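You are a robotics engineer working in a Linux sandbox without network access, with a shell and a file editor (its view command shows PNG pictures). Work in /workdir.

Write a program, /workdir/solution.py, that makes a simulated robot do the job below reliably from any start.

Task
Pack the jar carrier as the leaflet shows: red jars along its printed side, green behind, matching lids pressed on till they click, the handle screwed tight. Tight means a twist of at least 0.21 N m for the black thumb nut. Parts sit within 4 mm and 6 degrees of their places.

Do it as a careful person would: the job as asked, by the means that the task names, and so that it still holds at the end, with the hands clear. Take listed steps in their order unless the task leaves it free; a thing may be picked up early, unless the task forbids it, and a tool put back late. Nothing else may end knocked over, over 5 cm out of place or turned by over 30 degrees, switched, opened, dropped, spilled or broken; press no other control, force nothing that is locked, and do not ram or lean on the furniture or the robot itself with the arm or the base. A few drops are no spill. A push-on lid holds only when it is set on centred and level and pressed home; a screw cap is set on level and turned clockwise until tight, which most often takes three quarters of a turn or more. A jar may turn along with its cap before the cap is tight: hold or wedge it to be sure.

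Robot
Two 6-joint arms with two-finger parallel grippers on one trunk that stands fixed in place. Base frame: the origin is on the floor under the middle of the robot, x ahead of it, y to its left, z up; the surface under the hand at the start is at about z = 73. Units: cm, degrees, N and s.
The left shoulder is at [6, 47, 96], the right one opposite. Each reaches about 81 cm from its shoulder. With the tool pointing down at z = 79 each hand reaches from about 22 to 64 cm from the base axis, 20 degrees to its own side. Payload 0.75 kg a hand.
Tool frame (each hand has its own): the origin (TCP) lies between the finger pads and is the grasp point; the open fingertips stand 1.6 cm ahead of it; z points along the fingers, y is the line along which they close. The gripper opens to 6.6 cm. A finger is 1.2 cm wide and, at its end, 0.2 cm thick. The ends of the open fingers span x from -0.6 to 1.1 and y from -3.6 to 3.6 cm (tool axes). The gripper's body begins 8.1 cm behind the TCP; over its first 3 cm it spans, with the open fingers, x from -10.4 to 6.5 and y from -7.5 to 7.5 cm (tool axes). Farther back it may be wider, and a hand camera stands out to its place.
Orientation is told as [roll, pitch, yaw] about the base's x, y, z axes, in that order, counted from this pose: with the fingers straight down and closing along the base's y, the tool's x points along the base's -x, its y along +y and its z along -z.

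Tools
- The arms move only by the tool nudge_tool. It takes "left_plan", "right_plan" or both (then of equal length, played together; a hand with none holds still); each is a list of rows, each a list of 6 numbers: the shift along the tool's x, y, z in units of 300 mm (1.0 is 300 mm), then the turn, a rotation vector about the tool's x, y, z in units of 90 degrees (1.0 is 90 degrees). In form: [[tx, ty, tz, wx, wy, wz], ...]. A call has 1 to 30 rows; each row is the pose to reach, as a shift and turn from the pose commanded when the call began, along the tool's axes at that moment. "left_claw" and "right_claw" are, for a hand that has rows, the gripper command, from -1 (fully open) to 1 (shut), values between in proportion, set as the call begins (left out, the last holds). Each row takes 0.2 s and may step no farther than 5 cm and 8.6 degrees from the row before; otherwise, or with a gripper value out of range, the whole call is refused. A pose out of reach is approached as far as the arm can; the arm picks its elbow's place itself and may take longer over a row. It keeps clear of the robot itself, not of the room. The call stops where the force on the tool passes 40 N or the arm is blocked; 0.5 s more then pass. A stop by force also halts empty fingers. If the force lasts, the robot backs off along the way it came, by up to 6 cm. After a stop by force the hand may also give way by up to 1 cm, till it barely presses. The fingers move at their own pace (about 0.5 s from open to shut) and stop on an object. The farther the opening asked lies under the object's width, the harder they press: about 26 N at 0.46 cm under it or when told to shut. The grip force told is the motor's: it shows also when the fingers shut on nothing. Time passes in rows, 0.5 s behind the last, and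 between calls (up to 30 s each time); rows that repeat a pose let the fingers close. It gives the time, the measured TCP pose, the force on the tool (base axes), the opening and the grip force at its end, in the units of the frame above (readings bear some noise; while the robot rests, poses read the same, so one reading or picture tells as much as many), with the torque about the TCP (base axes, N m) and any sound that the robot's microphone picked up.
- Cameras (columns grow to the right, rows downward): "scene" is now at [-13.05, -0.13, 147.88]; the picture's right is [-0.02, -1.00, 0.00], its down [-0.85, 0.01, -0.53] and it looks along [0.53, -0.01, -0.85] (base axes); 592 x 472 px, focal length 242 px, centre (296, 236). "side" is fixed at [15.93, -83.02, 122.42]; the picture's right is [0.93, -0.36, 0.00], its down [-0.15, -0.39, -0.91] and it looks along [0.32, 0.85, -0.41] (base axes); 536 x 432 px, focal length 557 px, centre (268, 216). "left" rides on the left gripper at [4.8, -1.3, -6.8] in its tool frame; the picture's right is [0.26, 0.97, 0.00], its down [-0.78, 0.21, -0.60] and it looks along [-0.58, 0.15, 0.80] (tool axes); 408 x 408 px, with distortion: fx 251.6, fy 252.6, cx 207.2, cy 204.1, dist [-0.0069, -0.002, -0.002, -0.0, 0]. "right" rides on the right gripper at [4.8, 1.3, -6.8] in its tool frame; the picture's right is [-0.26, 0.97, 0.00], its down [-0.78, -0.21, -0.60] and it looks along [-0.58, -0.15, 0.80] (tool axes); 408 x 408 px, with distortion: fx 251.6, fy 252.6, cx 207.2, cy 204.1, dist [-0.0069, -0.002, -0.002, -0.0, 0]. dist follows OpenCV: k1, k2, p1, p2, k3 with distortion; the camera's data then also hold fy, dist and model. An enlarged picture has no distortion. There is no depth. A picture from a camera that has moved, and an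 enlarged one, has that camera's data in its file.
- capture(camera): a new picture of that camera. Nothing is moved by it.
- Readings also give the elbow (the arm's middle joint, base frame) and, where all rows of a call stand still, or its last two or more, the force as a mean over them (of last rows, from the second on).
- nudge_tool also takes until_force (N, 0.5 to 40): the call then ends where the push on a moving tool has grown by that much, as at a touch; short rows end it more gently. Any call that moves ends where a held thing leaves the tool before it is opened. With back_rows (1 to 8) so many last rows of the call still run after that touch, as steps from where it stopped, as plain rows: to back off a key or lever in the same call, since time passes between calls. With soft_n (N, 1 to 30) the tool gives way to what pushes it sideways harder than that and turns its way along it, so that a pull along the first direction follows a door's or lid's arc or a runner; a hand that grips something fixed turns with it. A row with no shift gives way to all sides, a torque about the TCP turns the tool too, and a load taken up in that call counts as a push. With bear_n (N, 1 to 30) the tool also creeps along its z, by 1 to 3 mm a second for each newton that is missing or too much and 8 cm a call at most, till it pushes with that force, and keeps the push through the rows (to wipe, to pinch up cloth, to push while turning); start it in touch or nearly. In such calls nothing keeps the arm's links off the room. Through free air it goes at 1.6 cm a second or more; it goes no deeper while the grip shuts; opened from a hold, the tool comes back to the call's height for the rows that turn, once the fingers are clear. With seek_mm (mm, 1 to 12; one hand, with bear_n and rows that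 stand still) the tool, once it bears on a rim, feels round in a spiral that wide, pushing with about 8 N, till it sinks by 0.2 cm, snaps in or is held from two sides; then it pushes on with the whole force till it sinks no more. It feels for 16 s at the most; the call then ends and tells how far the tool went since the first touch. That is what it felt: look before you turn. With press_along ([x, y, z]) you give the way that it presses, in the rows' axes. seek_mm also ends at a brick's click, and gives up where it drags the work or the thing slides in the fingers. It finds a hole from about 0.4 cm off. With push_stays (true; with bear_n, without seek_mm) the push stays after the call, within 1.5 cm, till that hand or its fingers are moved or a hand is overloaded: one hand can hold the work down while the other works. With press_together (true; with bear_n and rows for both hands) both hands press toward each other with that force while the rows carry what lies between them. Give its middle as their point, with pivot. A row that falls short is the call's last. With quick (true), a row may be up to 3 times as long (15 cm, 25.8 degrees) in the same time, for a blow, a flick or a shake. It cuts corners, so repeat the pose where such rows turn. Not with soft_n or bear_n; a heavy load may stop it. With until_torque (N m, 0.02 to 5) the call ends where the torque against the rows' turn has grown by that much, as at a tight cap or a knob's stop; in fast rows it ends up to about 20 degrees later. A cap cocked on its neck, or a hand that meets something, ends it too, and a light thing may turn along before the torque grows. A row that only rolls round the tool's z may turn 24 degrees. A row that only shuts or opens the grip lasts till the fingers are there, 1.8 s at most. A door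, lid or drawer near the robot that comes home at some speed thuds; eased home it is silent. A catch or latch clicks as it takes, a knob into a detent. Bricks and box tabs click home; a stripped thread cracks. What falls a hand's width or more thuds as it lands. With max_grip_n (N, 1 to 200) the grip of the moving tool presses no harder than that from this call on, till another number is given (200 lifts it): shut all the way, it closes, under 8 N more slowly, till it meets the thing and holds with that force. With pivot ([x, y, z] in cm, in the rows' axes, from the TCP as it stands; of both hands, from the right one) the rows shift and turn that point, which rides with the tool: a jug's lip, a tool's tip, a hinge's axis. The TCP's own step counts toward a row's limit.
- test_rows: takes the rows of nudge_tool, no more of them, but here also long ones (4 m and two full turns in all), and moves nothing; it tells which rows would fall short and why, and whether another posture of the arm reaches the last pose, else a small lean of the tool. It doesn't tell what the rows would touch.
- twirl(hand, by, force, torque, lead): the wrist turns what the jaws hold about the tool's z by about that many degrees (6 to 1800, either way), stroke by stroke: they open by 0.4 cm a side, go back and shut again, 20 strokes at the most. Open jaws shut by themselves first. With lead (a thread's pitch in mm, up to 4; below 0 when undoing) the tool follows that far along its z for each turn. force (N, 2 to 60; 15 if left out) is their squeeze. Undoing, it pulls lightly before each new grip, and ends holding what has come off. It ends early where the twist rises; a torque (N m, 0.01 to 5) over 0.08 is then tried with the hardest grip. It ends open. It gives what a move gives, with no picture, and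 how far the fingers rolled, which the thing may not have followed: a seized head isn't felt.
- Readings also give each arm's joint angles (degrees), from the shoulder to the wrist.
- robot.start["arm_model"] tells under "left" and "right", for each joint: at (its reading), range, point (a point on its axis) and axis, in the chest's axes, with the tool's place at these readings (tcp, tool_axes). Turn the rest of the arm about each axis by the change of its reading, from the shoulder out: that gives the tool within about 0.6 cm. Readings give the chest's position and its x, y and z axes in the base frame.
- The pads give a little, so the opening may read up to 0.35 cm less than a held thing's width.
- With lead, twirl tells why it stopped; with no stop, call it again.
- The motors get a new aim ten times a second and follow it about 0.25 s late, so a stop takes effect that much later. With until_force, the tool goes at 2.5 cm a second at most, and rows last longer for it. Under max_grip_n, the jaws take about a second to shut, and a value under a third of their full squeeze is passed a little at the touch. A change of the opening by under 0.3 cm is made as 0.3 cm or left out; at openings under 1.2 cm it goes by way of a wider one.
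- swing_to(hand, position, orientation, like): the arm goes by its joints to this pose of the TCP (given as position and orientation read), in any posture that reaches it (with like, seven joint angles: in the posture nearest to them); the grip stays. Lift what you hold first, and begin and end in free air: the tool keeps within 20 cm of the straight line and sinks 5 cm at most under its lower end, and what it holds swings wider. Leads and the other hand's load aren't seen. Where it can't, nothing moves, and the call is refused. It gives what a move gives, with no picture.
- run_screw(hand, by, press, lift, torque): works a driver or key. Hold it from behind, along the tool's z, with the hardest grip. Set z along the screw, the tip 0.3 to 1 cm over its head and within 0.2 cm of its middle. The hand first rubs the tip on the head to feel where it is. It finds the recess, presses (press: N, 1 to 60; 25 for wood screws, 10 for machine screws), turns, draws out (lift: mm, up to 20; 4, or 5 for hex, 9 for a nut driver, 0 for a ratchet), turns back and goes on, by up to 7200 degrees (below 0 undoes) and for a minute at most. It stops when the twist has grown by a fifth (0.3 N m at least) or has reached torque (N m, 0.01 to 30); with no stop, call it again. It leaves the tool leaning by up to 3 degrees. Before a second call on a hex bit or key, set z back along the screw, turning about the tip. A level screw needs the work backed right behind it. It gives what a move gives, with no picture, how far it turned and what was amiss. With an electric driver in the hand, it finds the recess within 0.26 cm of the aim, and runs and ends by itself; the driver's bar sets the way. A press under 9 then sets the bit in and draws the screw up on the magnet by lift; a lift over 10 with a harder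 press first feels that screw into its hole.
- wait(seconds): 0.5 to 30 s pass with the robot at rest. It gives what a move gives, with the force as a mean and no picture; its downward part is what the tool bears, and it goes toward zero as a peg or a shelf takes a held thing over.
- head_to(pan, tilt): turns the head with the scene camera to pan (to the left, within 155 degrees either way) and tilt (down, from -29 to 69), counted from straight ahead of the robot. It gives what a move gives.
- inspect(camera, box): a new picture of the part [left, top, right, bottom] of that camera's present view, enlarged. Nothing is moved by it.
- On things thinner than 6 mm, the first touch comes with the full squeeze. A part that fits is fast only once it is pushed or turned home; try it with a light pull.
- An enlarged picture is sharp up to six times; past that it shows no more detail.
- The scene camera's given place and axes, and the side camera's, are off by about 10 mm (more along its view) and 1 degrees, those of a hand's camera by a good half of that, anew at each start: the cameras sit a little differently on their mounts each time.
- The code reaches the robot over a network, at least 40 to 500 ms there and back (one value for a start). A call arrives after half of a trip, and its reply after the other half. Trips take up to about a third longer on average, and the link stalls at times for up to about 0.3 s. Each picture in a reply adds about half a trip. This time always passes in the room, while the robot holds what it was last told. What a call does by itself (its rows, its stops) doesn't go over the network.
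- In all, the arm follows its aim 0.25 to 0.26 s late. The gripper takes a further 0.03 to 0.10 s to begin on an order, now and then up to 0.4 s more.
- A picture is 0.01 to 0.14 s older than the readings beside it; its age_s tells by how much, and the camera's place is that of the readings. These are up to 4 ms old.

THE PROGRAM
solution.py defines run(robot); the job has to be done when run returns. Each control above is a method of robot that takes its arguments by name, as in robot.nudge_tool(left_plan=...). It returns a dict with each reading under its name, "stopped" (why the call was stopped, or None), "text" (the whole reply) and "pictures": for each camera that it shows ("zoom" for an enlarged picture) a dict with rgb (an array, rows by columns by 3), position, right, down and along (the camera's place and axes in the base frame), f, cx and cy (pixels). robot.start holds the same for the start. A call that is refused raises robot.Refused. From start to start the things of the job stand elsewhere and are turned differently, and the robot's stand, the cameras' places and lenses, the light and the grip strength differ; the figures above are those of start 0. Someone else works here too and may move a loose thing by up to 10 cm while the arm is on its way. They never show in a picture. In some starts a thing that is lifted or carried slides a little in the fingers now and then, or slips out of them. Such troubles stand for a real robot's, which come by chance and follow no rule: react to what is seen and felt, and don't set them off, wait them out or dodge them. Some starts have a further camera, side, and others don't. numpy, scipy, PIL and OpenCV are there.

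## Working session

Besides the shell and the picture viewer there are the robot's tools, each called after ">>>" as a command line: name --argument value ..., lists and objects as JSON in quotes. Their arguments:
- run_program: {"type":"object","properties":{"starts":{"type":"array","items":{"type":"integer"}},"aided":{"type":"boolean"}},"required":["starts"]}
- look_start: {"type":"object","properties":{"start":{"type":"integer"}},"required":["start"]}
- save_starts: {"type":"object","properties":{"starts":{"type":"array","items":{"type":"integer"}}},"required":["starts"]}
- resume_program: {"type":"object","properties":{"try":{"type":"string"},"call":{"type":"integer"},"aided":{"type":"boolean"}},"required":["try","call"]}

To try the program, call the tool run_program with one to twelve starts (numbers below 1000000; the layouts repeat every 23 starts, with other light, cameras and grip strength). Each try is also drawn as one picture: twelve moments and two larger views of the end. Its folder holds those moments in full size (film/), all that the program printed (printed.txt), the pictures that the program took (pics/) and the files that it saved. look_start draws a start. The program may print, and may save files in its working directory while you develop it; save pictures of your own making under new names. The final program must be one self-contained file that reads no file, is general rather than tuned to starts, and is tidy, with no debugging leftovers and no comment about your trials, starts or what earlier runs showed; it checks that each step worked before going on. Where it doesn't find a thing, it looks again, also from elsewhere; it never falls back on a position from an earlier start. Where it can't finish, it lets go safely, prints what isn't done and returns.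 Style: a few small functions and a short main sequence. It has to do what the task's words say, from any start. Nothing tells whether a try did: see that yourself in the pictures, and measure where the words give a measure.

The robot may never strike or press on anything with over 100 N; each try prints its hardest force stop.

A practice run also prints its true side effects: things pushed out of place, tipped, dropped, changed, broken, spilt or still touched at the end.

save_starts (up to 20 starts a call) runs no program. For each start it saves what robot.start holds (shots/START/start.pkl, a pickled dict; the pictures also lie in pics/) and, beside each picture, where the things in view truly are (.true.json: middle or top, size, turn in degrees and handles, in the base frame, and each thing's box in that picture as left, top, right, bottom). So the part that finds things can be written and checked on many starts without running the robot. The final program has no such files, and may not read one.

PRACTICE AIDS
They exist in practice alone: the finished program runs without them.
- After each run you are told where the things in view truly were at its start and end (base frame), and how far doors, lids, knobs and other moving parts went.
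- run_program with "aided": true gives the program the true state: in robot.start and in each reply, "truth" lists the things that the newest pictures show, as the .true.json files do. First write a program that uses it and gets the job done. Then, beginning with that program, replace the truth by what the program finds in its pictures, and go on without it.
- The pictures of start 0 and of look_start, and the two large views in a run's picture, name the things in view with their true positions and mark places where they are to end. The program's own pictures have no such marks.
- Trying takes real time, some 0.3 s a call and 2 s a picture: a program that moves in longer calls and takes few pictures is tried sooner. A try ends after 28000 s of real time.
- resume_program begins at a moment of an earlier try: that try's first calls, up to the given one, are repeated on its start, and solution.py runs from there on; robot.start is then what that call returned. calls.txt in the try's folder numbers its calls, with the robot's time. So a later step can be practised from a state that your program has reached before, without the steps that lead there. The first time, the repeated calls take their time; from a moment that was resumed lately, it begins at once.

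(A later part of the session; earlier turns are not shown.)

View /tmp/ends.png

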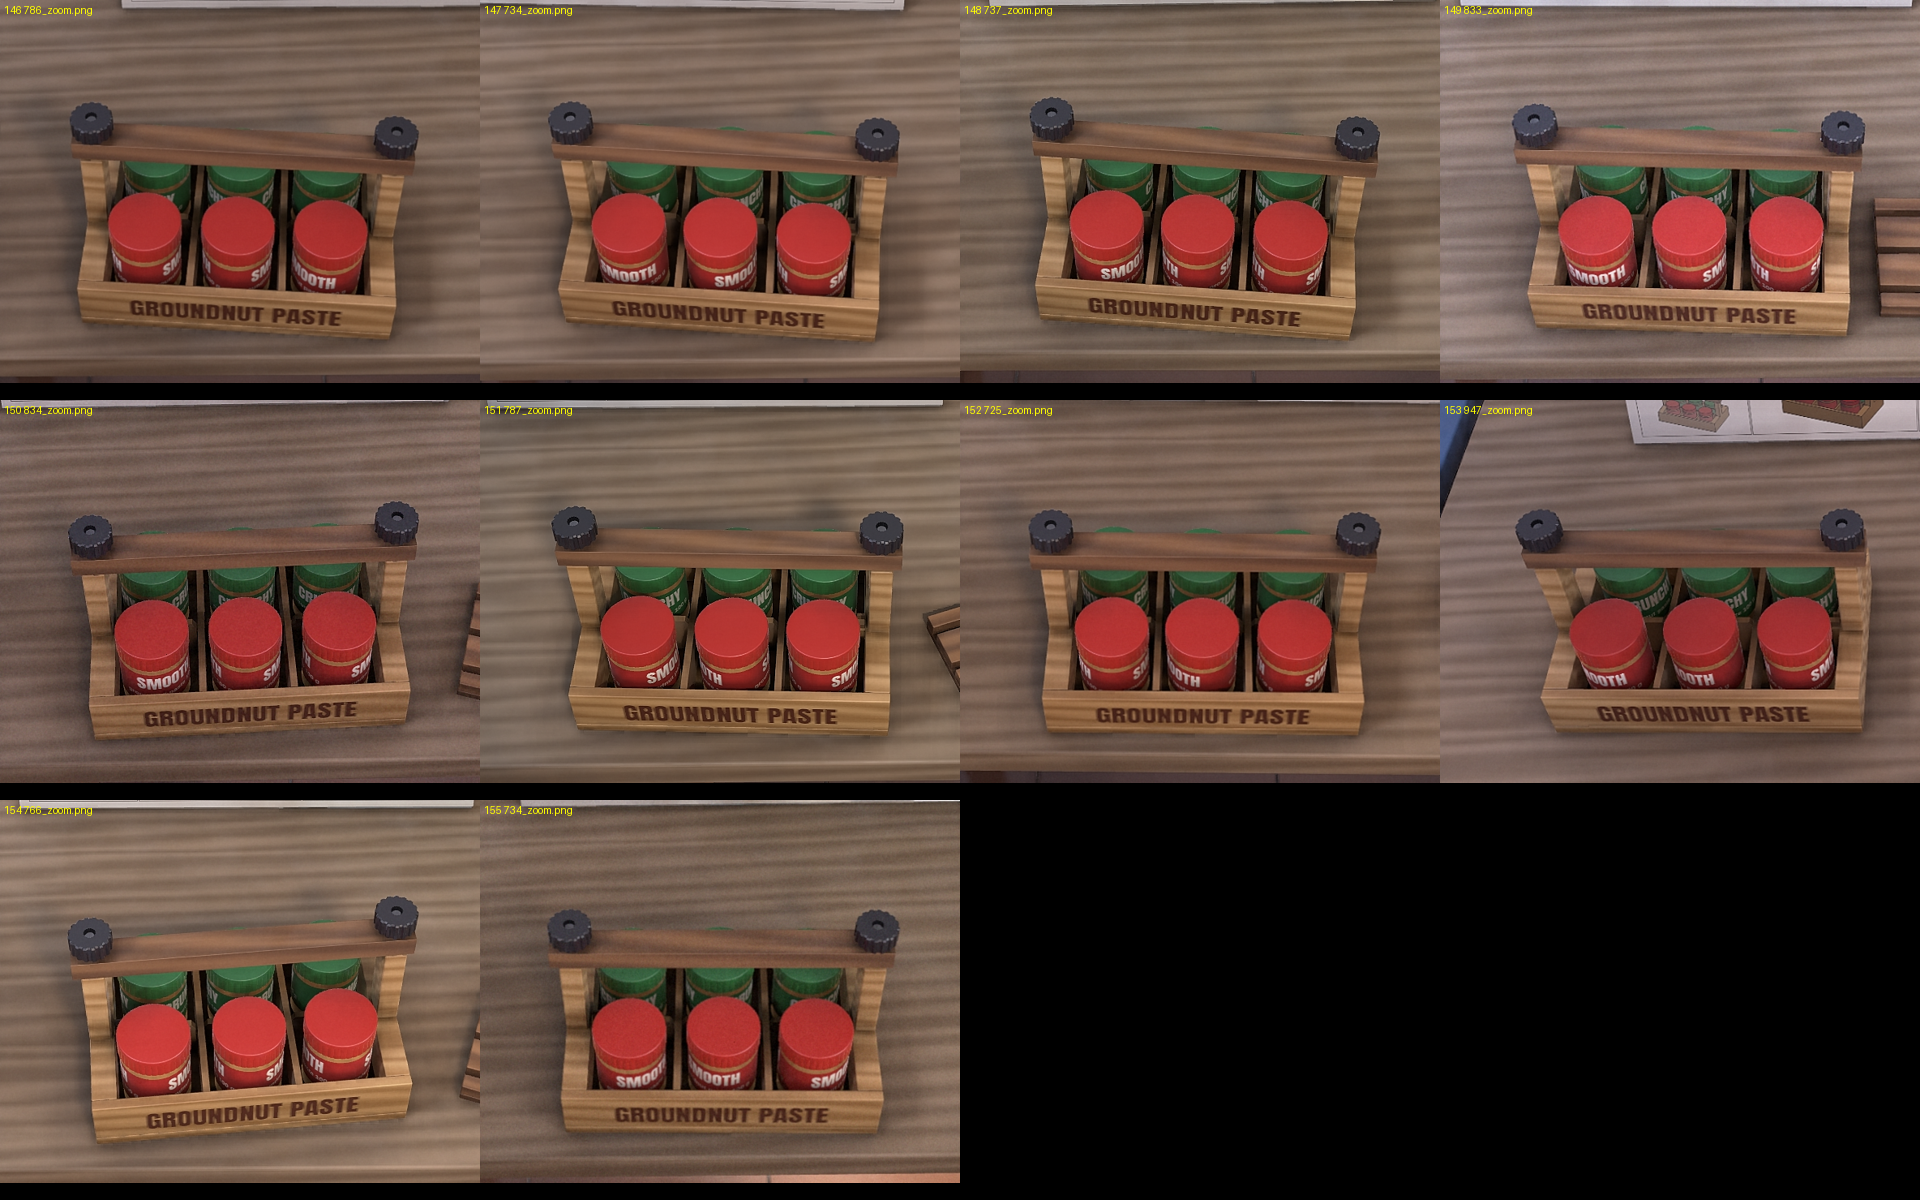

